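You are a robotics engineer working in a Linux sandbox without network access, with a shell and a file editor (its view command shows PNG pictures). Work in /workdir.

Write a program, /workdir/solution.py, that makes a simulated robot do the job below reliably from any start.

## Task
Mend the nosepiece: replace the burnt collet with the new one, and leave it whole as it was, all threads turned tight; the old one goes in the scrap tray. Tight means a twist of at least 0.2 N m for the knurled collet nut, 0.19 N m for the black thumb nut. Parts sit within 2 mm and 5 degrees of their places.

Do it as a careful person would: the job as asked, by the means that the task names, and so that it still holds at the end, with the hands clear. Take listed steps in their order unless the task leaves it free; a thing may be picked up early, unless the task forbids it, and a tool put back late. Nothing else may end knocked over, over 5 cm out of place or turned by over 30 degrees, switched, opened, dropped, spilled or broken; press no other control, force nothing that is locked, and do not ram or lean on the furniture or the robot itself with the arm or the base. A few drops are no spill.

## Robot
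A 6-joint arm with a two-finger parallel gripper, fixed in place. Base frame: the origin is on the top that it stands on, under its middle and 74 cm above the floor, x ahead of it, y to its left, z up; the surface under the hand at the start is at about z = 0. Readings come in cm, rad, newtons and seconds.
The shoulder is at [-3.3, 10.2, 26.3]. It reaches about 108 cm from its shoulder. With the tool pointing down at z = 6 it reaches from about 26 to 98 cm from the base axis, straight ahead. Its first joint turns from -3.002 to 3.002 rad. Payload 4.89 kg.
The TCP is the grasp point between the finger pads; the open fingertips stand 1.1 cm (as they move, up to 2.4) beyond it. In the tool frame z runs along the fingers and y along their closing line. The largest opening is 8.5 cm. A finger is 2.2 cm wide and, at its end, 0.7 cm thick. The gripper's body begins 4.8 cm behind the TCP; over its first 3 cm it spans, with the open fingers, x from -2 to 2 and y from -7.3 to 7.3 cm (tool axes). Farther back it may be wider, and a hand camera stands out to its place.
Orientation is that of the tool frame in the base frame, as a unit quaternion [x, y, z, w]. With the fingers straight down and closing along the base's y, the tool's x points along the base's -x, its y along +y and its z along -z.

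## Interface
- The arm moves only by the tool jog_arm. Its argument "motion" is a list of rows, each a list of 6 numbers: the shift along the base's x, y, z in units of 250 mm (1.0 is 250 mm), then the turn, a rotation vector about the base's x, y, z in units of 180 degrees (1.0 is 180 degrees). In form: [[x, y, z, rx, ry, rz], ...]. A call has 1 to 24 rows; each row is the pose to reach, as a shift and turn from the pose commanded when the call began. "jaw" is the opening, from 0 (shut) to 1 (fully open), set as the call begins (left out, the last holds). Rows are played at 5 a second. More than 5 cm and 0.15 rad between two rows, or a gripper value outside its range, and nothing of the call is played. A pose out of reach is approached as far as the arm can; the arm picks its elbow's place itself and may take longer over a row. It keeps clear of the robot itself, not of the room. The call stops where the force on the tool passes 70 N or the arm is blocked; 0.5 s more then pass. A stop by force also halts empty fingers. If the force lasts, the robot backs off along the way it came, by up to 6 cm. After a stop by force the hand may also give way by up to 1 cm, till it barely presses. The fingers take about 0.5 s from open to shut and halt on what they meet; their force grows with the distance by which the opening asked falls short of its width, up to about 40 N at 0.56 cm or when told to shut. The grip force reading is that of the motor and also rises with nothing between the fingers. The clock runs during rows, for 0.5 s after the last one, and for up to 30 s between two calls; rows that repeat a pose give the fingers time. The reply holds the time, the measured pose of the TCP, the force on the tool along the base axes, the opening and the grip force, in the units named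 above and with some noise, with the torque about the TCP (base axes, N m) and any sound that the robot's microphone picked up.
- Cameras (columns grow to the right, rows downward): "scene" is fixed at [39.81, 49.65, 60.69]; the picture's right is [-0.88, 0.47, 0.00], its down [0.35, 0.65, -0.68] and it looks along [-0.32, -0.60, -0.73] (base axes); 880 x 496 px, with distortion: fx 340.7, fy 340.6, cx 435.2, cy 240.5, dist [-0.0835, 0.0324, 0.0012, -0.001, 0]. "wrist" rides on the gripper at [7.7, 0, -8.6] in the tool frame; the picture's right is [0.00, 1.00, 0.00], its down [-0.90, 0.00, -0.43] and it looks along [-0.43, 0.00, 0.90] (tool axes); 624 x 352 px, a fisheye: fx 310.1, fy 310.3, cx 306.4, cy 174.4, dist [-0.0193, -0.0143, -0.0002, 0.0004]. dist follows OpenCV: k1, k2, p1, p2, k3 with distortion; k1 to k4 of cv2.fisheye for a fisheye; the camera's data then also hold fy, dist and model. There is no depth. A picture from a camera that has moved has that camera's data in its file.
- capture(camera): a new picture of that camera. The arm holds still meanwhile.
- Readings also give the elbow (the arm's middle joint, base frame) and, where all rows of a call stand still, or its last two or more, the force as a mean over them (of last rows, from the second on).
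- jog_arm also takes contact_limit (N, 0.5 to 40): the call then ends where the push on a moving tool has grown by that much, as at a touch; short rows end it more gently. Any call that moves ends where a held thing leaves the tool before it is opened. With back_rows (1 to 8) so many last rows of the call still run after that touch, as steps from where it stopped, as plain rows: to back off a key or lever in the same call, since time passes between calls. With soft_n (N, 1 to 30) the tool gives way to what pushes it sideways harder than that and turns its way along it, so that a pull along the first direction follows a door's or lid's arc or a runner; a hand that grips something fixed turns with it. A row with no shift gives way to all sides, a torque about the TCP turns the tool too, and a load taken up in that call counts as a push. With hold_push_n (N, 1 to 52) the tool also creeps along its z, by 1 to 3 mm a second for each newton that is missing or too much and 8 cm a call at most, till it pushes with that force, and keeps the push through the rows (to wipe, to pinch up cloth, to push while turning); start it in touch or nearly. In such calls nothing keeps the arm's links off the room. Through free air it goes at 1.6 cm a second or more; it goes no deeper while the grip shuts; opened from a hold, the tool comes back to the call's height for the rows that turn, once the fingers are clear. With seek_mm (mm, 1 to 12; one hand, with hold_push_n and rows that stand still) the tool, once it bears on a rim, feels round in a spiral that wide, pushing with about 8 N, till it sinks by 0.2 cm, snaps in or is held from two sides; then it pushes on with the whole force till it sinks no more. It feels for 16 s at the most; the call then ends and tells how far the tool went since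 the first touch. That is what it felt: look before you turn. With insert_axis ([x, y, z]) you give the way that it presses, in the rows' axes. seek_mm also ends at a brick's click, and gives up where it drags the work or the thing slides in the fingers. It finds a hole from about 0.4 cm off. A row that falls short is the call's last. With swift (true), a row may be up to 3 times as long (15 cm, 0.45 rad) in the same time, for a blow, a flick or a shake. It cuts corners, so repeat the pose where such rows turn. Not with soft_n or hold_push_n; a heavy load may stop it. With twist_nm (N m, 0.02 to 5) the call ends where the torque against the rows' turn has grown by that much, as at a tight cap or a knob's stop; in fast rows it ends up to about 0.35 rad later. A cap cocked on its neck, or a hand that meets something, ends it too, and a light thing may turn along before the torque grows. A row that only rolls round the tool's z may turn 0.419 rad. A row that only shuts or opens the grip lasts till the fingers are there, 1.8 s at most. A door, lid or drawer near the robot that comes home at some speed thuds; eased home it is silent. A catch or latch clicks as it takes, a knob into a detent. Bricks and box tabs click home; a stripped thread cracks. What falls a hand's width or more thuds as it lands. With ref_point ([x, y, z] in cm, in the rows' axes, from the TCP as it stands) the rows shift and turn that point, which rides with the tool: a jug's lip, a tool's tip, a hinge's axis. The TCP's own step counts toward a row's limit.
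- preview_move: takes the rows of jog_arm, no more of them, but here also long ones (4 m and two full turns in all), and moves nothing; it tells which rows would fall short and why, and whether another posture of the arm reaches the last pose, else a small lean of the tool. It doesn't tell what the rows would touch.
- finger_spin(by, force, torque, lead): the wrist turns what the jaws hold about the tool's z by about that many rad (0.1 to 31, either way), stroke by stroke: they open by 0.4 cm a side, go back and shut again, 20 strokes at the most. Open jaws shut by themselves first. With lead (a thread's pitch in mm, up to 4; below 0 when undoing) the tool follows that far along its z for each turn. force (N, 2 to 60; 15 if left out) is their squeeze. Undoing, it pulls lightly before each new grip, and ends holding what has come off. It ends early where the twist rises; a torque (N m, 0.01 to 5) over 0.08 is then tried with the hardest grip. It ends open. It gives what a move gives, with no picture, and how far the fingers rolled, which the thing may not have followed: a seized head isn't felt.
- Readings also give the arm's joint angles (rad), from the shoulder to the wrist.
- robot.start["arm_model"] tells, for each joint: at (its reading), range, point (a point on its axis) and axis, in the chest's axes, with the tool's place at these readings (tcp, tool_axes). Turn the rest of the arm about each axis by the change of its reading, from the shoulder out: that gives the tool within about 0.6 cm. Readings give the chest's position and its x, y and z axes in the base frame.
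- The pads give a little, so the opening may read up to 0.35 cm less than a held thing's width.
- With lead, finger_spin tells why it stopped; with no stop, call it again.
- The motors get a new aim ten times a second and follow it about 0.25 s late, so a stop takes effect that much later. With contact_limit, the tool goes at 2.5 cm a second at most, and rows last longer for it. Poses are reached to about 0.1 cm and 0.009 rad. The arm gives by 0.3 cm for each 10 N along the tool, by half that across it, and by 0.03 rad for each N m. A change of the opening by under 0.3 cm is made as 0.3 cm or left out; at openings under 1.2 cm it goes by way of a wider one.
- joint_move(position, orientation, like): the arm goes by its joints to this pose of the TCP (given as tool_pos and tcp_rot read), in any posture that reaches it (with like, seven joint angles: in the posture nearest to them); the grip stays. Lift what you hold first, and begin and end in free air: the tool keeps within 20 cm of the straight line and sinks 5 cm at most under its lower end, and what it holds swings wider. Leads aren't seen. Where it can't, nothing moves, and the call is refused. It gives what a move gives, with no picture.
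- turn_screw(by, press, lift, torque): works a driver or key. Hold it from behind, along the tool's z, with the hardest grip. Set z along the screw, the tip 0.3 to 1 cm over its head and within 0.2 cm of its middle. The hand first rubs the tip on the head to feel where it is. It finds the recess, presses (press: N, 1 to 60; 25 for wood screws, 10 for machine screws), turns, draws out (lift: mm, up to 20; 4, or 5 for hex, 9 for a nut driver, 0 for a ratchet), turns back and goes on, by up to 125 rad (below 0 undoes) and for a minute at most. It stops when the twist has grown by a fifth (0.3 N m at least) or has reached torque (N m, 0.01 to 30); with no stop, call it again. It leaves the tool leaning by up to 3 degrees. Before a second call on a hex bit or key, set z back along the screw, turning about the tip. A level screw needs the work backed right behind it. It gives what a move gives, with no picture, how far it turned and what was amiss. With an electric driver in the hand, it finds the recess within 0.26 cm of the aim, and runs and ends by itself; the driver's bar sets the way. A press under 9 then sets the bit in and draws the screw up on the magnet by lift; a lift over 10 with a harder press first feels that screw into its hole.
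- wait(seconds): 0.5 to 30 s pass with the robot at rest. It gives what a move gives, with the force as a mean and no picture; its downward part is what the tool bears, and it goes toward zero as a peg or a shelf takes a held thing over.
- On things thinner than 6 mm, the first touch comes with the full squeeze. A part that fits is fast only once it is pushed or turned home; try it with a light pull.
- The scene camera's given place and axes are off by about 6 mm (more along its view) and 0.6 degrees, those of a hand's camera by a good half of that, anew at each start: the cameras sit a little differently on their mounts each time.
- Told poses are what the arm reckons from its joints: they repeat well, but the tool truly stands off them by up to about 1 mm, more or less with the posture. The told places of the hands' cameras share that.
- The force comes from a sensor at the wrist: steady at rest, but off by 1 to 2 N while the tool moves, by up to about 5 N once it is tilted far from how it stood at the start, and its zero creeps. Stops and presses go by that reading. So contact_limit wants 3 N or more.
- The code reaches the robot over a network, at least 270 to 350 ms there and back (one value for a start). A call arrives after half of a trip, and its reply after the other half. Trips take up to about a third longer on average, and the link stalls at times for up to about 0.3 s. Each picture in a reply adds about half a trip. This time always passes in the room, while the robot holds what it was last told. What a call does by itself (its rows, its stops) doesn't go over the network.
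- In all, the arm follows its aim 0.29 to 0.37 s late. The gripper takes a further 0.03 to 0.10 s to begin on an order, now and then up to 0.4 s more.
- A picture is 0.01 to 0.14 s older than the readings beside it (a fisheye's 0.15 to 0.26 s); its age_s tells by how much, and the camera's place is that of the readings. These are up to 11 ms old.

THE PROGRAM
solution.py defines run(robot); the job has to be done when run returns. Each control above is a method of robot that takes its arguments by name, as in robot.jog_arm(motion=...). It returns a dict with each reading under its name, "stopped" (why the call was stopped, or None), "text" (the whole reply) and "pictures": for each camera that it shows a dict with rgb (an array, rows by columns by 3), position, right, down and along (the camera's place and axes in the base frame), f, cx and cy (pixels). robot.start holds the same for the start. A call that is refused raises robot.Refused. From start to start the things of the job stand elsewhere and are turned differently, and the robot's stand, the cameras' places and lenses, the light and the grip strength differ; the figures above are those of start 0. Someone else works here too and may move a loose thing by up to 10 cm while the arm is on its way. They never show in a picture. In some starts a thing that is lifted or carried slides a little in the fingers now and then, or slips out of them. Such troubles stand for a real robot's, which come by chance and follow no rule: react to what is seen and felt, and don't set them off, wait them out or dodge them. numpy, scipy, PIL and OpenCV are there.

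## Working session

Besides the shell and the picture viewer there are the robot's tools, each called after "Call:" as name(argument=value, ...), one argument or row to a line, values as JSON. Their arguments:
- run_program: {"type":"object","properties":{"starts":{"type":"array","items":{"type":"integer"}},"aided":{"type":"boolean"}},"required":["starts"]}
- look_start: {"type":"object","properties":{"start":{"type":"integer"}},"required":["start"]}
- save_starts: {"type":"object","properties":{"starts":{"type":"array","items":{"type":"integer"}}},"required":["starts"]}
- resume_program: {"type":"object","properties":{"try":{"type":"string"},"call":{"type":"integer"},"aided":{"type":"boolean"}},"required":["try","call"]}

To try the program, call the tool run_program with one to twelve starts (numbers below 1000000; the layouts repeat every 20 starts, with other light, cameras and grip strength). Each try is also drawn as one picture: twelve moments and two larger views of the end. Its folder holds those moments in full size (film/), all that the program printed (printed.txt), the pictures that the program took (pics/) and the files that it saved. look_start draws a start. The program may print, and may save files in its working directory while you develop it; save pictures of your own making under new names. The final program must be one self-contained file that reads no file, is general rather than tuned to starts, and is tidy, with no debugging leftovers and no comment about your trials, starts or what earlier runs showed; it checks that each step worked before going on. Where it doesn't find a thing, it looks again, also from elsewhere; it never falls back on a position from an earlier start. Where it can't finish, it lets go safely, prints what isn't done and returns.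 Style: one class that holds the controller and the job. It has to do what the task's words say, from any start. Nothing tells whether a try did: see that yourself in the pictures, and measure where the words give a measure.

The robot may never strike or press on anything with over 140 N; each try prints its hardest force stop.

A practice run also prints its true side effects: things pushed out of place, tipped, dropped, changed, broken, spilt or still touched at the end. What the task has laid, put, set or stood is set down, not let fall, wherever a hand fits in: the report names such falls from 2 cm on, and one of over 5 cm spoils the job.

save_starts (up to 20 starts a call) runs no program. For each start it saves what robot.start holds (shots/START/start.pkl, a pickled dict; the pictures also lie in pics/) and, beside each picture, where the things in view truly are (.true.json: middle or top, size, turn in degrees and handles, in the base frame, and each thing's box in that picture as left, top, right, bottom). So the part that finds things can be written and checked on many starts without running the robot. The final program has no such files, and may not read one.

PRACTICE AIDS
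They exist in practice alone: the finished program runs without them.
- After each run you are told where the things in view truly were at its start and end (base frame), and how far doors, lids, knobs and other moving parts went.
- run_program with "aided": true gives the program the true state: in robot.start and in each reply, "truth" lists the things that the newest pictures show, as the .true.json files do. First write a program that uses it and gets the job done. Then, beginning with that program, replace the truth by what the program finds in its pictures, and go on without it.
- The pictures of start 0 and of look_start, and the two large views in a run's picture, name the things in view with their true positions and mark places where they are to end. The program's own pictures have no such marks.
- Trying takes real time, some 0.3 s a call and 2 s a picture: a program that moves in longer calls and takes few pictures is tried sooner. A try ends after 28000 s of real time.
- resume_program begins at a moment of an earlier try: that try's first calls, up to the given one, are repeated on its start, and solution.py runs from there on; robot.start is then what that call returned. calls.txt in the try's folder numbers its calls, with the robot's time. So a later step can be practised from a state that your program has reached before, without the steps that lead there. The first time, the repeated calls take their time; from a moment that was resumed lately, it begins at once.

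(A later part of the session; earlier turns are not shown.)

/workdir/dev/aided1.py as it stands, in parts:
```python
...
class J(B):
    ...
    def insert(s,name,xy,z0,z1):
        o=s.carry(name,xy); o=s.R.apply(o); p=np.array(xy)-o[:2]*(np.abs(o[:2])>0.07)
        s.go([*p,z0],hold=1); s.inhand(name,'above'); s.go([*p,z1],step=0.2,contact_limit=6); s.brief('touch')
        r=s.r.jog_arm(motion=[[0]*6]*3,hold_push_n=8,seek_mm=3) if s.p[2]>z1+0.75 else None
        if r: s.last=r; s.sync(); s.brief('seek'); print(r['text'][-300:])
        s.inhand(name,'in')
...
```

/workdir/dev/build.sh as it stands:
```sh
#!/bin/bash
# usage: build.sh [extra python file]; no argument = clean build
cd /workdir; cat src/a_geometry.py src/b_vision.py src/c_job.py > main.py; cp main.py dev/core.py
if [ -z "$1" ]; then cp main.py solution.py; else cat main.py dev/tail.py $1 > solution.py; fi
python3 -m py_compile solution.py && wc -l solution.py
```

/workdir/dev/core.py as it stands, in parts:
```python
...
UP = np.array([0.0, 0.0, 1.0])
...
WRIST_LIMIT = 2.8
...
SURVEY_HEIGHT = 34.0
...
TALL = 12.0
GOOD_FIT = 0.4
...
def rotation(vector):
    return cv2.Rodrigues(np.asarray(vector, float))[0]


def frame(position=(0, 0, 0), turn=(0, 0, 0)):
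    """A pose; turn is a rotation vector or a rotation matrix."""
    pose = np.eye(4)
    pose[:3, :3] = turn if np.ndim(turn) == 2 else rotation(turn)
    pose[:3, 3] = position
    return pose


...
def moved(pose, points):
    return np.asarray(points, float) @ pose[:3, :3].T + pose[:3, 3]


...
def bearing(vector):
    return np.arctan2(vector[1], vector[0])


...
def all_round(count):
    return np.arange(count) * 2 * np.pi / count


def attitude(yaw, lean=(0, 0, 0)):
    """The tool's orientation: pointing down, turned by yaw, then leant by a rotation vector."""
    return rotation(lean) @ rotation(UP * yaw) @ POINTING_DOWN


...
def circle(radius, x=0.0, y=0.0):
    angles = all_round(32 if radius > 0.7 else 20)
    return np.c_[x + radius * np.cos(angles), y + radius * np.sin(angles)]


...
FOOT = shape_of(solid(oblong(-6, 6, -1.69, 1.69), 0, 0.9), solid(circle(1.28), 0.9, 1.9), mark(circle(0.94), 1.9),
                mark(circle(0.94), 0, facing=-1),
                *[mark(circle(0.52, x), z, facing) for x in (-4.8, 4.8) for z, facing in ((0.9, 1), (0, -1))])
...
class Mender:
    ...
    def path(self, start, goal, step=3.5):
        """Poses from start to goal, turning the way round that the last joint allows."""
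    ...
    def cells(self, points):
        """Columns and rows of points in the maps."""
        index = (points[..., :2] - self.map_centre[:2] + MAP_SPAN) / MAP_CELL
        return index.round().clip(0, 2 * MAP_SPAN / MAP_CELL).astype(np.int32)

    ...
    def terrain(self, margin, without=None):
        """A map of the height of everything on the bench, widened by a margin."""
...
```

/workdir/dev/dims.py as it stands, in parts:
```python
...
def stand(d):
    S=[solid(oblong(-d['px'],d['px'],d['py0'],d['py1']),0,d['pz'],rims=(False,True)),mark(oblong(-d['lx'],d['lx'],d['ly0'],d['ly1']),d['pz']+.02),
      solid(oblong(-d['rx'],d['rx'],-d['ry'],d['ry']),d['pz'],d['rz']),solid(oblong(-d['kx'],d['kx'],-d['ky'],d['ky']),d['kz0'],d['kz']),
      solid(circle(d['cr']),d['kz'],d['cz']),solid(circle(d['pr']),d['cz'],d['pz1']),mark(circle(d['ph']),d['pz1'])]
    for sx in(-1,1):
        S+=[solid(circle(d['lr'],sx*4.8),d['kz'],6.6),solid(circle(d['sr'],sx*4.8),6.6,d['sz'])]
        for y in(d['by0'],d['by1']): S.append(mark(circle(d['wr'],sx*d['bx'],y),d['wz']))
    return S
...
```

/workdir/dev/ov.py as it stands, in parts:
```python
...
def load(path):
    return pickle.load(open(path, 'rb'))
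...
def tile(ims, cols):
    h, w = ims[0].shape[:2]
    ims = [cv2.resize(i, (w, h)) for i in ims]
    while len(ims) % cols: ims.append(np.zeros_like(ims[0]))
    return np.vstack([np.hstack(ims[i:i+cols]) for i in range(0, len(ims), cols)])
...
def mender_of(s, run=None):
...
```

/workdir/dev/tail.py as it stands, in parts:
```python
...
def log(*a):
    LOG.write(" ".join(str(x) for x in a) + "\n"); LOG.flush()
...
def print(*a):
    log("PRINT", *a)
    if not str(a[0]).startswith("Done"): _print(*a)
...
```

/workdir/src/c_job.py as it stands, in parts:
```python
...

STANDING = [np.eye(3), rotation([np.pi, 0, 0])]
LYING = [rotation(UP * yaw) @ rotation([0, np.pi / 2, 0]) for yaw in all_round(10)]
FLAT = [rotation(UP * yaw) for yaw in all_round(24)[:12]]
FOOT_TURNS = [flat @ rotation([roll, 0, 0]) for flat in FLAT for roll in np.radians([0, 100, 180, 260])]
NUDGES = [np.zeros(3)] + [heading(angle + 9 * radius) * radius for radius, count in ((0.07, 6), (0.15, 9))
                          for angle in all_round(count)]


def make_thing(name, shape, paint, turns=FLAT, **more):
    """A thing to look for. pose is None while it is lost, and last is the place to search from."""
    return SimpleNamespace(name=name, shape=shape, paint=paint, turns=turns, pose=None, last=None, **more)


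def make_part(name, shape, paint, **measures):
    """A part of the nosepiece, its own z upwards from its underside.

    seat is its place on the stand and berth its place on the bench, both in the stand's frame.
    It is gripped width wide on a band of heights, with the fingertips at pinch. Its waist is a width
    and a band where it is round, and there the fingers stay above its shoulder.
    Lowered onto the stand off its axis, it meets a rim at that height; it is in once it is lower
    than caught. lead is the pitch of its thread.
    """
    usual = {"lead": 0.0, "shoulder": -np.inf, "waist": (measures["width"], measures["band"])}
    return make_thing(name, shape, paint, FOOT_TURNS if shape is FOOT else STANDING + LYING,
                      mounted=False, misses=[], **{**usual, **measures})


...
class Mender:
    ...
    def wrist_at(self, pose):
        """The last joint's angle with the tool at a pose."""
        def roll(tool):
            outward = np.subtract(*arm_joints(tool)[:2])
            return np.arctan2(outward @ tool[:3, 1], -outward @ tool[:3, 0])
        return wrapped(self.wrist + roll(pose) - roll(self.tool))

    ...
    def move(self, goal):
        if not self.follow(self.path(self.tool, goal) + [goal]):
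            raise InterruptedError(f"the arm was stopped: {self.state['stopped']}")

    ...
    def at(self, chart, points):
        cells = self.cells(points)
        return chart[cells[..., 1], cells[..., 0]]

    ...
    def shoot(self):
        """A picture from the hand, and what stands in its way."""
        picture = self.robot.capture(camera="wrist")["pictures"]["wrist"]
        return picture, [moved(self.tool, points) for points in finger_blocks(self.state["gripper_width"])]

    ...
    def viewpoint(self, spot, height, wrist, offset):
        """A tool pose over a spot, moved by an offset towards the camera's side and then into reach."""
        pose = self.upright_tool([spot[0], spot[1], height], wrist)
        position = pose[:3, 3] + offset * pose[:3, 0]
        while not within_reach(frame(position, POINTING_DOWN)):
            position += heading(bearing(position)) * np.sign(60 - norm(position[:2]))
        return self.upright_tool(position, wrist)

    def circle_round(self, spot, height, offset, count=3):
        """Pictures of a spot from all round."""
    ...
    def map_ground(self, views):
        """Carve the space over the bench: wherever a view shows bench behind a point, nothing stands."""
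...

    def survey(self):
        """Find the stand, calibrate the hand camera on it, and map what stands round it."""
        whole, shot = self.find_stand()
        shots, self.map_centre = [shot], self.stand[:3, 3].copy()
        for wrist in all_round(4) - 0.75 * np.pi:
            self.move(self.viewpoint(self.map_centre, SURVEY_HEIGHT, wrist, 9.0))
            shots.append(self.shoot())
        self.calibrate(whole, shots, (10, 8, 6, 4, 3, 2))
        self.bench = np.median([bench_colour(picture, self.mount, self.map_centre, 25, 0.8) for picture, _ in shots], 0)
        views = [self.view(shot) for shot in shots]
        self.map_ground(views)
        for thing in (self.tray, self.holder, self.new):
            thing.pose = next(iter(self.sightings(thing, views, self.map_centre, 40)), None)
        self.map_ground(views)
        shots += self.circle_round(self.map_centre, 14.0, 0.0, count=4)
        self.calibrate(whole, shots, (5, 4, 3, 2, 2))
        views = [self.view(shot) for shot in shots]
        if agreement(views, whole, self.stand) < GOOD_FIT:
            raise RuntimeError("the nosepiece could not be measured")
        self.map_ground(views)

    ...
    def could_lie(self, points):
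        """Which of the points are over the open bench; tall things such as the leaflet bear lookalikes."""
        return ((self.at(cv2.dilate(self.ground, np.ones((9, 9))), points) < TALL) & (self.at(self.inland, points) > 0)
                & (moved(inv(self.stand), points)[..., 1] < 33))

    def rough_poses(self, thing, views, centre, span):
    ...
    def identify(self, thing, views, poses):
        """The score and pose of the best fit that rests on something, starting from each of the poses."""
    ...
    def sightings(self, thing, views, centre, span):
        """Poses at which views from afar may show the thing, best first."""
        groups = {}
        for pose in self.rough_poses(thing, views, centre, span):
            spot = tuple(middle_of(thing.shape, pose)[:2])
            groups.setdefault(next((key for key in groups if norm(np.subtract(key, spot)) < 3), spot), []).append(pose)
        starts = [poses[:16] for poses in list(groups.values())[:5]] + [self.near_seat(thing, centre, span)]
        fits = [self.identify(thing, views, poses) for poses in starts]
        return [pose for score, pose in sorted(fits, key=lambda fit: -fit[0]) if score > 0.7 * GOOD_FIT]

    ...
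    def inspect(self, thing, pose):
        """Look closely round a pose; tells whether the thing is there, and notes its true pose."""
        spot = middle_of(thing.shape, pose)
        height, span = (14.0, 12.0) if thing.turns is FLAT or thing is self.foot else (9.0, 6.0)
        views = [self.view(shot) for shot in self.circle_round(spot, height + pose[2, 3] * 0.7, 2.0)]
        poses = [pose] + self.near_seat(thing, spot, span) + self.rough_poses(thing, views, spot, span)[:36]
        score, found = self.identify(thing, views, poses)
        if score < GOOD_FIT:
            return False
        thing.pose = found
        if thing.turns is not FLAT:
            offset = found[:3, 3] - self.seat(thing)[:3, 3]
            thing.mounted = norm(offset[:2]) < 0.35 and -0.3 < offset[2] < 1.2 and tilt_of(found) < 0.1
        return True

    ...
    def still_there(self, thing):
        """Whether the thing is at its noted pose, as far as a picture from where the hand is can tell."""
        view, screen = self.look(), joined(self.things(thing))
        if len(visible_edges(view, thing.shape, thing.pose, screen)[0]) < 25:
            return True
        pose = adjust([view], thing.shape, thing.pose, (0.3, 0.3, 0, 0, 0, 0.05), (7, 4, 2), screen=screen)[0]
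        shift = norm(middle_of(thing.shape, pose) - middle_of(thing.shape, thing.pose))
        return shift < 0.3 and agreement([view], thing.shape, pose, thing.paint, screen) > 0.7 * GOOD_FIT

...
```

View /workdir/runs/022_start102/film.png

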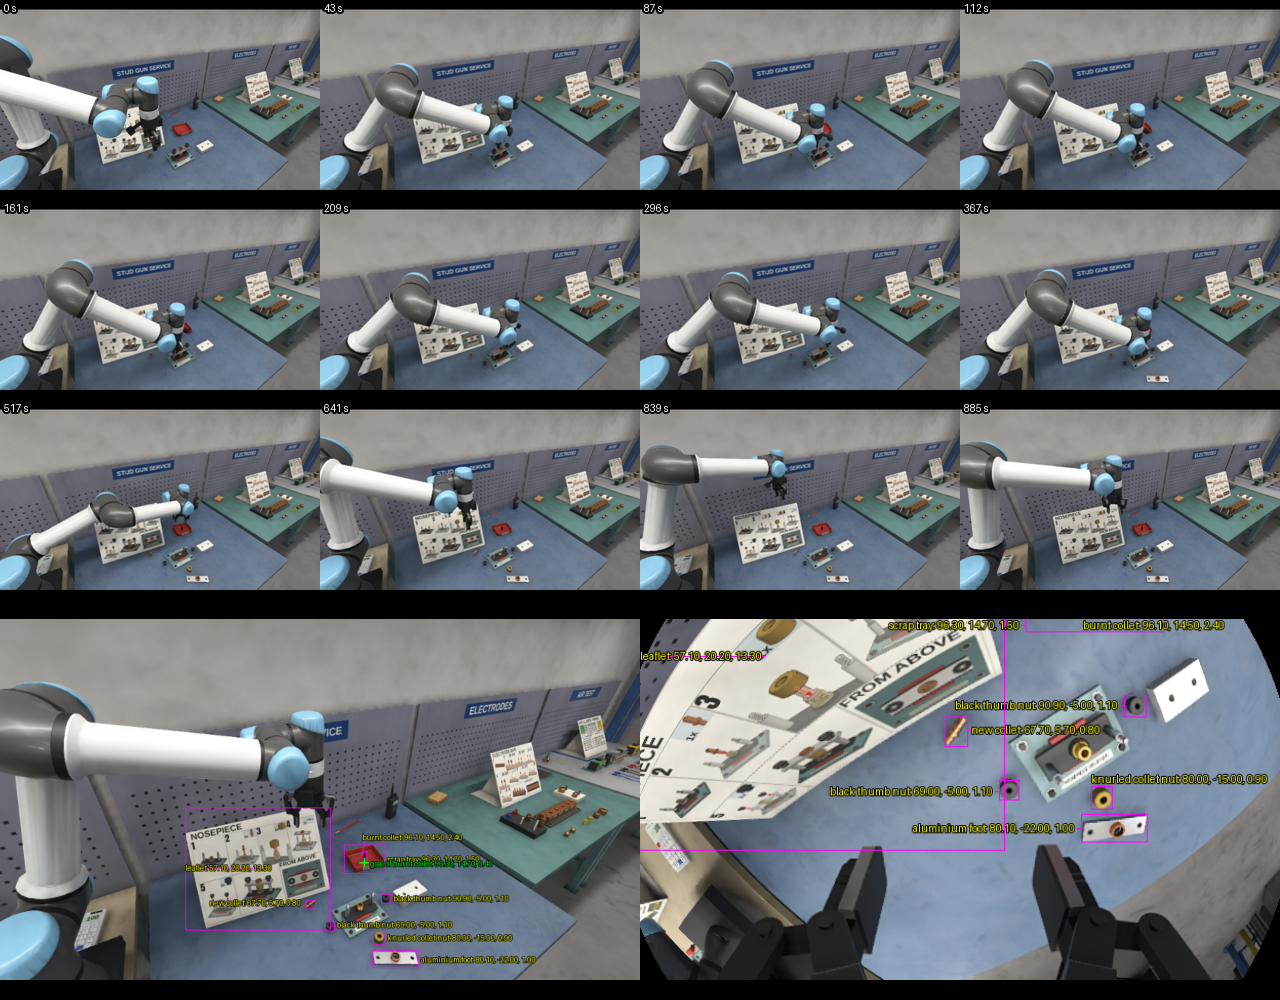

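```bash
cd /workdir && python3 - <<'E'
import re,glob,numpy as np,collections
D=collections.defaultdict(list)
for f in glob.glob('runs/01[6-9]_*/log.txt')+glob.glob('runs/02*/log.txt'):
    for l in open(f):
        g=re.match(r't\s*\d+ s(\d+)\s+identify (.*?) (\d\.\d\d) at \[(.*?)\] tilt (\d+) (err \[(.*?)\]|\(no truth\))',l)
        if not g: continue
        name=g[2].replace('left ','').replace('right ','')
        e=np.array(g[7].split(),float) if g[7] else np.array([9,9,9])
        ok=np.linalg.norm(e[:2])<0.8
        D[name,'lying' if 40<int(g[5])<140 else 'standing',ok].append(float(g[3]))
for k in sorted(D):
    v=np.sort(D[k]); print(k,len(v),' '.join('%.2f'%x for x in (v[:9] if k[2] else v[-9:])), 'med %.2f'%np.median(v))
E
```

```text
('burnt collet', 'standing', np.True_) 58 0.41 0.43 0.45 0.46 0.46 0.47 0.47 0.49 0.51 med 0.57
('collet holder', 'standing', np.True_) 3 0.45 0.47 0.64 med 0.47
('collet nut', 'lying', np.False_) 1 0.05 med 0.05
('collet nut', 'lying', np.True_) 12 0.26 0.57 0.58 0.58 0.59 0.59 0.60 0.60 0.60 med 0.59
('collet nut', 'standing', np.True_) 76 0.54 0.55 0.56 0.58 0.59 0.61 0.61 0.61 0.62 med 0.69
('foot', 'lying', np.False_) 29 0.26 0.26 0.27 0.28 0.28 0.29 0.34 0.40 0.42 med 0.20
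('foot', 'lying', np.True_) 16 0.17 0.18 0.40 0.42 0.43 0.43 0.43 0.43 0.44 med 0.43
('foot', 'standing', np.False_) 22 0.35 0.35 0.36 0.36 0.37 0.39 0.42 0.51 0.68 med 0.34
('foot', 'standing', np.True_) 158 0.60 0.61 0.62 0.63 0.63 0.64 0.64 0.64 0.65 med 0.76
('new collet', 'lying', np.False_) 4 0.01 0.01 0.05 0.22 med 0.03
('new collet', 'lying', np.True_) 31 0.20 0.20 0.22 0.23 0.31 0.34 0.34 0.35 0.35 med 0.46
('new collet', 'standing', np.False_) 1 0.25 med 0.25
('new collet', 'standing', np.True_) 90 0.00 0.00 0.00 0.17 0.54 0.56 0.58 0.59 0.59 med 0.67
('scrap tray', 'standing', np.True_) 59 0.47 0.49 0.51 0.53 0.53 0.53 0.55 0.55 0.56 med 0.64
('thumb nut', 'lying', np.False_) 20 0.17 0.17 0.17 0.18 0.20 0.21 0.24 0.24 0.25 med 0.15
('thumb nut', 'lying', np.True_) 67 0.38 0.40 0.43 0.44 0.46 0.46 0.47 0.48 0.48 med 0.52
('thumb nut', 'standing', np.False_) 6 0.00 0.11 0.64 0.65 0.67 0.67 med 0.65
('thumb nut', 'standing', np.True_) 174 0.23 0.41 0.55 0.56 0.56 0.57 0.59 0.59 0.60 med 0.68
```

```bash
cd /workdir && grep -h "identify .* thumb nut 0.6[4-7]" runs/01[6-9]_*/log.txt runs/02*/log.txt | grep -v "err \[ *-\?0\.[0-9]* *-\?0\." | cut -c1-150 | head; python3 - <<'E'
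p='/workdir/src/c_job.py'; s=open(p).read()
s=s.replace('''def make_thing(name, shape, paint, turns=FLAT, **more):
    """A thing to look for. pose is None while it is lost, and last is the place to search from."""
    return SimpleNamespace(name=name, shape=shape, paint=paint, turns=turns, pose=None, last=None, **more)
''','''def make_thing(name, shape, paint, turns=FLAT, **more):
    """A thing to look for. pose is None while it is lost, and last is the place to search from.

    least is the score that a fit needs; round things show few of their edges.
    """
    return SimpleNamespace(name=name, shape=shape, paint=paint, turns=turns, pose=None, last=None,
                           least=0.75 * GOOD_FIT if turns is ROUND_TURNS else GOOD_FIT, **more)
''')
s=s.replace('''STANDING = [np.eye(3), rotation([np.pi, 0, 0])]
LYING = [rotation(UP * yaw) @ rotation([0, np.pi / 2, 0]) for yaw in all_round(10)]
FLAT = [rotation(UP * yaw) for yaw in all_round(24)[:12]]
''','''FLAT = [rotation(UP * yaw) for yaw in all_round(24)[:12]]
LYING = [rotation(UP * yaw) @ rotation([0, np.pi / 2, 0]) for yaw in all_round(10)]
ROUND_TURNS = [np.eye(3), rotation([np.pi, 0, 0]), *LYING]
''')
s=s.replace("FOOT_TURNS if shape is FOOT else STANDING + LYING","FOOT_TURNS if shape is FOOT else ROUND_TURNS")
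s=s.replace("if score > 0.7 * GOOD_FIT]","if score > 0.7 * thing.least]")
s=s.replace('''        score, found = self.identify(thing, views, poses)
        if score < GOOD_FIT:''','''        score, found = self.identify(thing, views, poses)
        if score < thing.least:''')
s=s.replace("thing.paint, screen) > 0.7 * GOOD_FIT","thing.paint, screen) > 0.7 * thing.least")
s=s.replace('''        height, span = (14.0, 12.0) if thing.turns is FLAT or thing is self.foot else (9.0, 6.0)
''','''        height, span = (9.0, 6.0) if thing.turns is ROUND_TURNS else (14.0, 12.0)
''')
s=s.replace('''    def survey(self):
''','''    def look_over_tall_things(self):
        """Pictures from above whatever stands tall close behind the stand, which show the room in front of it."""
        shots, facing = [], attitude(bearing(-self.stand[:3, 1]))
        for x in (-20, -6, 8):
            line = moved(self.stand, np.linspace([x, 0, 0], [x, 18, 0], 19))
            for spot in line[self.at(self.ground, line) >= TALL][:1] + 5 * self.stand[:3, 1]:
                wrist = np.clip(self.wrist_at(frame(spot, facing)), -WRIST_LIMIT, WRIST_LIMIT)
                self.move(self.viewpoint(spot, SURVEY_HEIGHT, wrist, 0.0))
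                shots.append(self.shoot())
        return shots

    def survey(self):
''')
s=s.replace('''        self.map_ground(views)
        shots += self.circle_round(self.map_centre, 14.0, 0.0, count=4)
''','''        self.map_ground(views)
        shots += self.look_over_tall_things() + self.circle_round(self.map_centre, 14.0, 0.0, count=4)
''')
s=s.replace('''        return ((self.at(cv2.dilate(self.ground, np.ones((9, 9))), points) < TALL) & (self.at(self.inland, points) > 0)
                & (moved(inv(self.stand), points)[..., 1] < 33))
''','''        low = self.at(cv2.dilate(self.ground, np.ones((41, 41))), points) < TALL
        return low & (self.at(self.inland, points) > 0) & (moved(inv(self.stand), points)[..., 1] < 33)
''')
open(p,'w').write(s)
E
cat dev/x_survey.py; dev/build.sh dev/x_survey.py
```

```text
t  966 s095   identify right thumb nut 0.67 at [ 10.98 -11.04   1.09] tilt 180 (no truth) n37 1.4s
t  403 s039   identify left thumb nut 0.67 at [-13.98  -0.03   1.11] tilt 180 (no truth) n37 1.2s
t  278 s022   identify right thumb nut 0.64 at [ 12.91 -10.85   1.13] tilt 180 (no truth) n37 1.3s
t  746 s074   identify right thumb nut 0.65 at [ 12.87 -10.91   1.11] tilt 180 (no truth) n37 1.1s
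def run(robot):
    m = Dev(robot); m.survey()
1445 solution.py
```

Call:
run_program(
  starts=[102,104,112,115,117,108,118,114],
  aided=true,
)

```text
start 102: the program ran to its end; ended at 66 s after 25 calls; force stops 0; side effects: none; picture: runs/023_start102/film.png
truly, at the start (base frame, cm): new collet middle [64.0, 4.5, 2.0], turned -108.0 degrees; aluminium foot middle [80.0, -5.0, 7.6], turned 0.0 degrees; knurled collet nut middle [80.0, -5.0, 5.1], turned 0.0 degrees; black thumb nut middle [75.2, -5.0, 8.6], turned 0.0 degrees; black thumb nut middle [84.8, -5.0, 8.6], turned 0.0 degrees; gun scrap top [96.3, 14.7, 0.4], turned -9.0 degrees; leaflet middle [57.1, 20.2, 13.3], turned -6.0 degrees
truly, at the end (base frame, cm): new collet middle [64.0, 4.5, 2.0], turned -108.0 degrees; aluminium foot middle [80.0, -5.0, 7.6], turned 0.0 degrees; knurled collet nut middle [80.0, -5.0, 5.1], turned 0.0 degrees; black thumb nut middle [75.2, -5.0, 8.6], turned 0.0 degrees; black thumb nut middle [84.8, -5.0, 8.6], turned 0.0 degrees; burnt collet middle [80.0, -5.0, 5.6], turned 0.0 degrees; gun scrap top [96.3, 14.7, 0.4], turned -9.0 degrees; white collet holder middle [100.0, -7.0, 1.1], turned 0.0 degrees; scrap tray middle [96.3, 14.7, 1.5], turned -9.0 degrees; leaflet middle [57.1, 20.2, 13.3], turned -6.0 degrees

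start 104: the program ran to its end; ended at 67 s after 26 calls; force stops 0; side effects: none; picture: runs/023_start104/film.png
truly, at the start (base frame, cm): new collet middle [57.5, 4.4, 2.0], turned 78.0 degrees; aluminium foot middle [75.0, -5.0, 7.6], turned -180.0 degrees; knurled collet nut middle [75.0, -5.0, 5.1], turned -180.0 degrees; black thumb nut middle [79.8, -5.0, 8.6], turned -180.0 degrees; black thumb nut middle [70.2, -5.0, 8.6], turned -180.0 degrees; gun scrap top [62.3, -17.9, 0.4], turned 146.0 degrees
truly, at the end (base frame, cm): new collet middle [57.5, 4.4, 2.0], turned 78.0 degrees; aluminium foot middle [75.0, -5.0, 7.6], turned -180.0 degrees; knurled collet nut middle [75.0, -5.0, 5.1], turned -180.0 degrees; black thumb nut middle [79.8, -5.0, 8.6], turned -180.0 degrees; black thumb nut middle [70.2, -5.0, 8.6], turned -180.0 degrees; burnt collet middle [75.0, -5.0, 5.6], turned -180.0 degrees; gun scrap top [62.3, -17.9, 0.4], turned 146.0 degrees; scrap tray middle [62.3, -17.9, 1.5], turned 146.0 degrees; white collet holder middle [55.0, -3.0, 1.1], turned 180.0 degrees; leaflet middle [97.0, -24.1, 13.3], turned -172.0 degrees

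start 112: the program ran to its end; ended at 86 s after 42 calls; force stops 0; side effects: none; picture: runs/023_start112/film.png
truly, at the start (base frame, cm): new collet middle [31.6, -78.2, 2.0], turned -111.0 degrees; aluminium foot middle [19.9, -75.0, 7.5], turned 90.0 degrees; knurled collet nut middle [19.9, -75.0, 5.1], turned 90.0 degrees; black thumb nut middle [19.9, -79.8, 8.6], turned 90.0 degrees; black thumb nut middle [19.9, -70.2, 8.6], turned 90.0 degrees; burnt collet middle [19.9, -75.0, 5.6], turned 90.0 degrees; gun scrap top [6.3, -58.5, 0.4], turned 83.0 degrees; leaflet middle [-1.5, -98.0, 13.3], turned 80.0 degrees
truly, at the end (base frame, cm): new collet middle [31.6, -78.2, 2.0], turned -111.0 degrees; aluminium foot middle [19.9, -75.0, 7.5], turned 90.0 degrees; knurled collet nut middle [19.9, -75.0, 5.1], turned 90.0 degrees; black thumb nut middle [19.9, -79.8, 8.6], turned 90.0 degrees; black thumb nut middle [19.9, -70.2, 8.6], turned 90.0 degrees; burnt collet middle [19.9, -75.0, 5.6], turned 90.0 degrees; gun scrap top [6.3, -58.5, 0.4], turned 83.0 degrees; white collet holder middle [21.9, -55.0, 1.1], turned 90.0 degrees; scrap tray middle [6.3, -58.5, 1.5], turned 83.0 degrees; leaflet middle [-1.5, -98.0, 13.3], turned 80.0 degrees

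start 115: the program ran to its end; ended at 69 s after 26 calls; force stops 0; side effects: none; picture: runs/023_start115/film.png
truly, at the start (base frame, cm): new collet middle [62.9, 14.2, 2.0], turned -145.0 degrees; aluminium foot middle [75.0, 10.0, 7.6], turned -180.0 degrees; knurled collet nut middle [75.0, 10.0, 5.1], turned -180.0 degrees; black thumb nut middle [79.8, 10.0, 8.6], turned -180.0 degrees; black thumb nut middle [70.2, 10.0, 8.6], turned -180.0 degrees; gun scrap top [50.6, -1.4, 0.4], turned -151.0 degrees; white collet holder middle [55.0, 12.0, 1.1], turned -180.0 degrees; scrap tray middle [50.6, -1.4, 1.5], turned -151.0 degrees; leaflet middle [89.6, -10.8, 13.3], turned -161.0 degrees
truly, at the end (base frame, cm): new collet middle [62.9, 14.2, 2.0], turned -145.0 degrees; aluminium foot middle [75.0, 10.0, 7.6], turned -180.0 degrees; knurled collet nut middle [75.0, 10.0, 5.1], turned -180.0 degrees; black thumb nut middle [79.8, 10.0, 8.6], turned -180.0 degrees; black thumb nut middle [70.2, 10.0, 8.6], turned -180.0 degrees; burnt collet middle [75.0, 10.0, 5.6], turned -180.0 degrees; gun scrap top [50.6, -1.4, 0.4], turned -151.0 degrees; white collet holder middle [55.0, 12.0, 1.1], turned -180.0 degrees; leaflet middle [89.6, -10.8, 13.3], turned -161.0 degrees; scrap tray middle [50.6, -1.4, 1.5], turned -151.0 degrees

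start 117: the program ran to its end; ended at 43 s after 30 calls; force stops 0; side effects: none; picture: runs/023_start117/film.png
truly, at the start (base frame, cm): new collet middle [29.0, -58.5, 2.0], turned -82.0 degrees; aluminium foot middle [19.9, -75.0, 7.5], turned 90.0 degrees; knurled collet nut middle [19.9, -75.0, 5.1], turned 90.0 degrees; black thumb nut middle [19.9, -79.8, 8.6], turned 90.0 degrees; black thumb nut middle [19.9, -70.2, 8.6], turned 90.0 degrees; burnt collet middle [19.9, -75.0, 5.6], turned 90.0 degrees; gun scrap top [4.5, -58.8, 0.4], turned 61.0 degrees; two-way radio middle [-19.1, -28.0, 9.2], turned 102.0 degrees; pencil middle [-22.1, -51.0, 0.4], turned 102.0 degrees
truly, at the end (base frame, cm): new collet middle [29.0, -58.5, 2.0], turned -82.0 degrees; aluminium foot middle [19.9, -75.0, 7.5], turned 90.0 degrees; knurled collet nut middle [19.9, -75.0, 5.1], turned 90.0 degrees; black thumb nut middle [19.9, -79.8, 8.6], turned 90.0 degrees; black thumb nut middle [19.9, -70.2, 8.6], turned 90.0 degrees; burnt collet middle [19.9, -75.0, 5.6], turned 90.0 degrees; gun scrap top [4.5, -58.8, 0.4], turned 61.0 degrees; two-way radio middle [-19.1, -28.0, 9.2], turned 102.0 degrees; pencil middle [-22.1, -51.0, 0.4], turned 102.0 degrees

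start 108: the program ran to its end; ended at 71 s after 26 calls; force stops 0; side effects: none; picture: runs/023_start108/film.png
truly, at the start (base frame, cm): new collet middle [89.3, -15.4, 2.0], turned -151.0 degrees; aluminium foot middle [75.0, -10.0, 7.6], turned -180.0 degrees; knurled collet nut middle [75.0, -10.0, 5.1], turned -180.0 degrees; black thumb nut middle [79.8, -10.0, 8.6], turned -180.0 degrees; black thumb nut middle [70.2, -10.0, 8.6], turned -180.0 degrees; gun scrap top [54.9, -23.6, 0.4], turned 175.0 degrees
truly, at the end (base frame, cm): new collet middle [89.3, -15.4, 2.0], turned -151.0 degrees; aluminium foot middle [75.0, -10.0, 7.6], turned -180.0 degrees; knurled collet nut middle [75.0, -10.0, 5.1], turned -180.0 degrees; black thumb nut middle [79.8, -10.0, 8.6], turned -180.0 degrees; black thumb nut middle [70.2, -10.0, 8.6], turned -180.0 degrees; burnt collet middle [75.0, -10.0, 5.6], turned -180.0 degrees; gun scrap top [54.9, -23.6, 0.4], turned 175.0 degrees; white collet holder middle [55.0, -8.0, 1.1], turned -180.0 degrees; leaflet middle [85.1, -35.9, 13.3], turned -178.0 degrees; scrap tray middle [54.9, -23.6, 1.5], turned 175.0 degrees

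start 118: the program ran to its end; ended at 77 s after 28 calls; force stops 0; side effects: none; picture: runs/023_start118/film.png
truly, at the start (base frame, cm): new collet middle [66.4, 19.3, 2.0], turned 167.0 degrees; aluminium foot middle [75.0, 0.0, 7.6], turned -180.0 degrees; knurled collet nut middle [75.0, 0.0, 5.1], turned -180.0 degrees; black thumb nut middle [79.8, 0.0, 8.6], turned -180.0 degrees; black thumb nut middle [70.2, 0.0, 8.6], turned -180.0 degrees; gun scrap top [52.0, -14.2, 0.4], turned -163.0 degrees; two-way radio middle [28.0, -39.0, 9.3], turned -168.0 degrees; pencil middle [51.0, -42.0, 0.4], turned -168.0 degrees; scrap tray middle [52.0, -14.2, 1.5], turned -163.0 degrees
truly, at the end (base frame, cm): new collet middle [66.4, 19.3, 2.0], turned 167.0 degrees; aluminium foot middle [75.0, 0.0, 7.6], turned -180.0 degrees; knurled collet nut middle [75.0, 0.0, 5.1], turned -180.0 degrees; black thumb nut middle [79.8, 0.0, 8.6], turned -180.0 degrees; black thumb nut middle [70.2, 0.0, 8.6], turned -180.0 degrees; burnt collet middle [75.0, 0.0, 5.6], turned -180.0 degrees; gun scrap top [52.0, -14.2, 0.4], turned -163.0 degrees; white collet holder middle [55.0, 2.0, 1.1], turned -180.0 degrees; leaflet middle [84.0, -23.3, 13.3], turned 165.0 degrees; scrap tray middle [52.0, -14.2, 1.5], turned -163.0 degrees

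start 114: the program ran to its end; ended at 63 s after 24 calls; force stops 0; side effects: none; picture: runs/023_start114/film.png
truly, at the start (base frame, cm): new collet middle [55.0, 16.5, 2.0], turned 110.0 degrees; aluminium foot middle [75.0, 0.0, 7.6], turned -180.0 degrees; knurled collet nut middle [75.0, 0.0, 5.1], turned -180.0 degrees; black thumb nut middle [79.8, 0.0, 8.6], turned -180.0 degrees; black thumb nut middle [70.2, 0.0, 8.6], turned -180.0 degrees; gun scrap top [53.7, -13.8, 0.4], turned -175.0 degrees; white collet holder middle [55.0, 2.0, 1.1], turned 180.0 degrees; scrap tray middle [53.7, -13.8, 1.5], turned -175.0 degrees
truly, at the end (base frame, cm): new collet middle [55.0, 16.5, 2.0], turned 110.0 degrees; aluminium foot middle [75.0, 0.0, 7.6], turned -180.0 degrees; knurled collet nut middle [75.0, 0.0, 5.1], turned -180.0 degrees; black thumb nut middle [79.8, 0.0, 8.6], turned -180.0 degrees; black thumb nut middle [70.2, 0.0, 8.6], turned -180.0 degrees; burnt collet middle [75.0, 0.0, 5.6], turned -180.0 degrees; gun scrap top [53.7, -13.8, 0.4], turned -175.0 degrees; white collet holder middle [55.0, 2.0, 1.1], turned 180.0 degrees; scrap tray middle [53.7, -13.8, 1.5], turned -175.0 degrees; leaflet middle [99.9, -22.6, 13.3], turned -160.0 degrees
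```

```bash
cd /workdir && cat runs/023_start117/log.txt | cut -c1-220; cat runs/023_start117/printed.txt; cat runs/023_start117/calls.txt | tr '\n' ';'; ls runs/023_start117; cat > /tmp/m.py <<'E'
import sys; sys.path.insert(0,'/workdir/dev')
from ov import *
ims=[]
for run in sorted(glob.glob(sys.argv[1])):
    if not glob.glob(run+'/ground.pkl'): continue
    S=[load(f) for f in sorted(glob.glob(run+'/s0*.pkl'))[:14]]; m=mender_of(S[-1],run)
    t=[t for s in S for t in s['truth'] if t['name']=='leaflet'][0]
    P=frame([*t['centre'][:2],0],UP*np.radians(t['yaw']))
    u,v=np.meshgrid(np.linspace(-21,21,211),np.linspace(0,1,100))
    pts=moved(P,np.stack([u,-9.65+13.4*v,26.5*v],-1)); under=pts[...,2]-m.at(m.terrain(1.2),pts)
    near=(abs(pts[...,:2]-m.map_centre[:2])<44).all(-1)
    print(run[-12:],'sheet above map: share %.3f max %.1f'%(((under>0.8)&near).mean(),under[near].max()))
    im=cv2.applyColorMap((m.ground/31*255).clip(0,255).astype(np.uint8),cv2.COLORMAP_JET)
    c=m.cells(pts); 
    for e in (c[0],c[-1],c[:,0],c[:,-1]): cv2.polylines(im,[np.ascontiguousarray(e)],False,(255,255,255),2)
    for q in c[(under>0.8)&near]: cv2.circle(im,tuple(q.tolist()),1,(255,0,255),-1)
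    ims.append(cv2.resize(im[::-1],(400,400),interpolation=cv2.INTER_AREA))
cv2.imwrite('/workdir/viz/g.png',tile(ims,4))
E
python3 /tmp/m.py 'runs/022_*';  python3 /tmp/m.py 'runs/023_*'
```

```text
t   18 s006   sight scrap tray 0.25 at [14.32 14.75  1.48] tilt 0 err [ 0.49 -1.83  1.1 ] true tilt None n12 5.2s
t   42 s011 survey 63s stand [ 19.65 -75.06   0.02] yaw 89.92 [19.9, -75.0, 7.5] mount [ 0.03 -0.11  0.53] [-0.03 -0.32 -0.16]
1 1.2 s jog_arm;2 2.6 s jog_arm;3 3.0 s capture;4 5.5 s capture;5 7.1 s jog_arm;6 7.5 s capture;7 10.7 s jog_arm;8 11.9 s jog_arm;9 12.3 s capture;10 13.7 s jog_arm;11 14.9 s jog_arm;12 15.2 s capture;13 16.6 s jog_arm;14 17.0 s capture;15 18.5 s jog_arm;16 18.8 s capture;17 28.6 s jog_arm;18 29.0 s capture;19 30.6 s jog_arm;20 31.9 s jog_arm;21 33.4 s jog_arm;22 33.7 s capture;23 35.3 s jog_arm;24 35.7 s capture;25 37.4 s jog_arm;26 38.5 s jog_arm;27 39.0 s capture;28 40.7 s jog_arm;29 41.8 s jog_arm;30 42.2 s capture;calls.txt
film
film.png
ground.pkl
ground.png
log.txt
pics
printed.txt
s001.pkl
s002.pkl
s003.pkl
s004.pkl
s005.pkl
s006.pkl
s007.pkl
s008.pkl
s009.pkl
s010.pkl
s011.pkl
solution.py
022_start100 sheet above map: share 0.000 max 17.5
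022_start102 sheet above map: share 0.004 max 18.5
022_start103 sheet above map: share 0.006 max 15.5
022_start104 sheet above map: share 0.005 max 18.5
022_start106 sheet above map: share 0.004 max 17.5
022_start109 sheet above map: share 0.003 max 17.5
022_start111 sheet above map: share 0.007 max 21.5
022_start112 sheet above map: share 0.004 max 13.5
022_start113 sheet above map: share 0.002 max 18.5
022_start116 sheet above map: share 0.000 max -3.2
022_start118 sheet above map: share 0.001 max 18.5
022_start119 sheet above map: share 0.000 max -2.9
023_start102 sheet above map: share 0.004 max 18.5
023_start104 sheet above map: share 0.005 max 18.5
023_start108 sheet above map: share 0.000 max 0.4
023_start112 sheet above map: share 0.004 max 13.5
023_start114 sheet above map: share 0.003 max 19.5
023_start115 sheet above map: share 0.000 max -1.7Traceback (most recent call last):
  File "/tmp/m.py", line 7, in <module>
    t=[t for s in S for t in s['truth'] if t['name']=='leaflet'][0]
      ~~~~~~~~~~~~~~~~~~~~~~~~~~~~~~~~~~~~~~~~~~~~~~~~~~~~~~~~~~^^^
IndexError: list index out of range
```

View /workdir/viz/g.png

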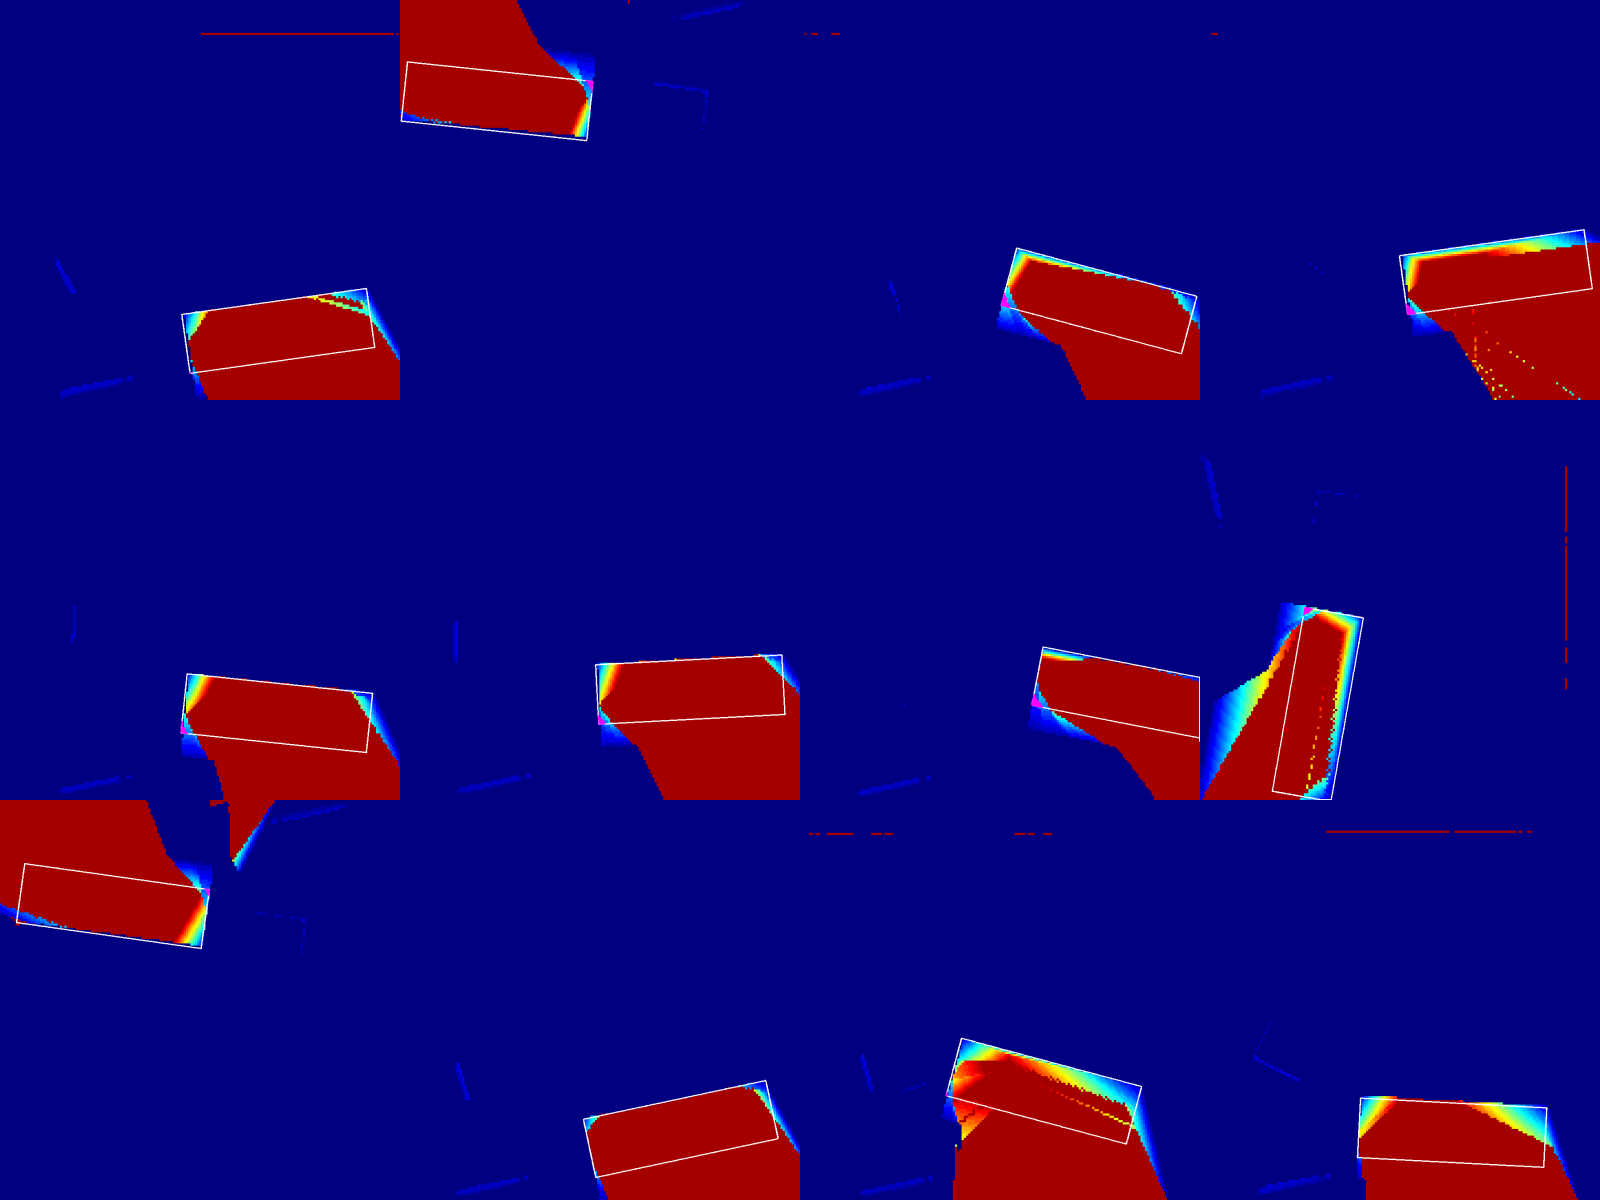

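```bash
cd /workdir && cat > /tmp/v.py <<'E'
import sys,re; sys.path.insert(0,'/workdir/dev')
from ov import *
np.set_printoptions(precision=2,suppress=True)
run='/workdir/runs/023_start117'
ims=[]
for f in sorted(glob.glob(run+'/s*.pkl')):
    s=load(f); im=s['pic']['rgb'][...,::-1].copy(); print(s['who'][:2],s['tool'][:3,3],s['bench'],None if s['stand'] is None else s['stand'][:3,3],s['mount'][:3,3])
    ims.append(im)
ims.append(cv2.imread(run+'/ground.png'))
cv2.imwrite('/workdir/viz/g.png',cv2.resize(tile(ims,3),None,fx=0.8,fy=0.8,interpolation=cv2.INTER_AREA))
E
python3 /tmp/v.py; grep survey runs/017_start17/log.txt runs/023*/log.txt | cut -c1-200
```

```text
['find_stand', 'survey'] [-12.72 -37.15  38.2 ] None None [0. 0. 0.]
['find_stand', 'survey'] [-12.72 -37.14  38.2 ] [126.98 145.51 185.08] [ 16.3  -74.45  -0.2 ] [0. 0. 0.]
['survey', 'survey'] [-12.72 -37.14  38.2 ] [139.63 163.05 203.63] [ 19.49 -74.82   0.  ] [0. 0. 0.]
['survey', 'survey'] [-12.72 -37.14  38.2 ] [139.63 163.05 203.63] [ 19.49 -74.82   0.  ] [0. 0. 0.]
['survey', 'survey'] [-12.72 -37.14  38.2 ] [139.63 163.05 203.63] [ 19.49 -74.82   0.  ] [0. 0. 0.]
['survey', 'survey'] [-12.72 -37.14  38.2 ] [139.63 163.05 203.63] [ 19.49 -74.82   0.  ] [0. 0. 0.]
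['look_over_tall_things', 'survey'] [-12.72 -37.14  38.2 ] [141.64 163.95 203.07] [ 19.7  -74.99   0.01] [ 0.02 -0.09  0.39]
['circle_round', 'survey'] [-12.72 -37.14  38.2 ] [141.64 163.95 203.07] [ 19.7  -74.99   0.01] [ 0.02 -0.09  0.39]
['circle_round', 'survey'] [-12.72 -37.14  38.2 ] [141.64 163.95 203.07] [ 19.7  -74.99   0.01] [ 0.02 -0.09  0.39]
['circle_round', 'survey'] [-12.72 -37.14  38.2 ] [141.64 163.95 203.07] [ 19.7  -74.99   0.01] [ 0.02 -0.09  0.39]
['circle_round', 'survey'] [-12.72 -37.14  38.2 ] [141.64 163.95 203.07] [ 19.7  -74.99   0.01] [ 0.02 -0.09  0.39]
runs/017_start17/log.txt:t   57 s009 survey 100s stand [ 20.   -75.02   0.01] yaw 90.11 [20.0, -75.0, 7.5] mount [-0.26  0.07 -0.09] [ 0.01  0.62 -0.05]
runs/023_start102/log.txt:t   65 s011 survey 71s stand [79.96 -4.97  0.02] yaw 0.01 [80.0, -5.0, 7.6] mount [-0.22 -0.27  0.4 ] [-0.16  0.2   0.31]
runs/023_start104/log.txt:t   67 s011 survey 66s stand [75.   -4.92  0.02] yaw -179.92 [75.0, -5.0, 7.6] mount [ 0.2   0.04 -0.22] [-0.01 -0.11  0.15]
runs/023_start108/log.txt:t   70 s011 survey 77s stand [75.06 -9.98  0.03] yaw -179.98 [75.0, -10.0, 7.6] mount [-0.01 -0.35  0.55] [-0.04  0.36 -0.33]
runs/023_start112/log.txt:t   85 s015 survey 86s stand [ 19.91 -74.96   0.04] yaw 89.96 [19.9, -75.0, 7.5] mount [-0.08 -0.18 -0.2 ] [-0.05  0.07 -0.12]
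runs/023_start114/log.txt:t   62 s010 survey 65s stand [75.04  0.03 -0.01] yaw 179.92 [75.0, 0.0, 7.6] mount [-0.09  0.35  0.06] [-0.06  0.2  -0.04]
runs/023_start115/log.txt:t   68 s011 survey 76s stand [74.97 10.03 -0.02] yaw -179.92 [75.0, 10.0, 7.6] mount [-0.09 -0.2  -0.05] [ 0.04  0.68 -0.24]
runs/023_start117/log.txt:t   42 s011 survey 63s stand [ 19.65 -75.06   0.02] yaw 89.92 [19.9, -75.0, 7.5] mount [ 0.03 -0.11  0.53] [-0.03 -0.32 -0.16]
runs/023_start118/log.txt:t   76 s012 survey 78s stand [74.86  0.07  0.08] yaw -179.97 [75.0, 0.0, 7.6] mount [-0.16 -0.   -0.16] [-0.24  0.27  0.24]
```

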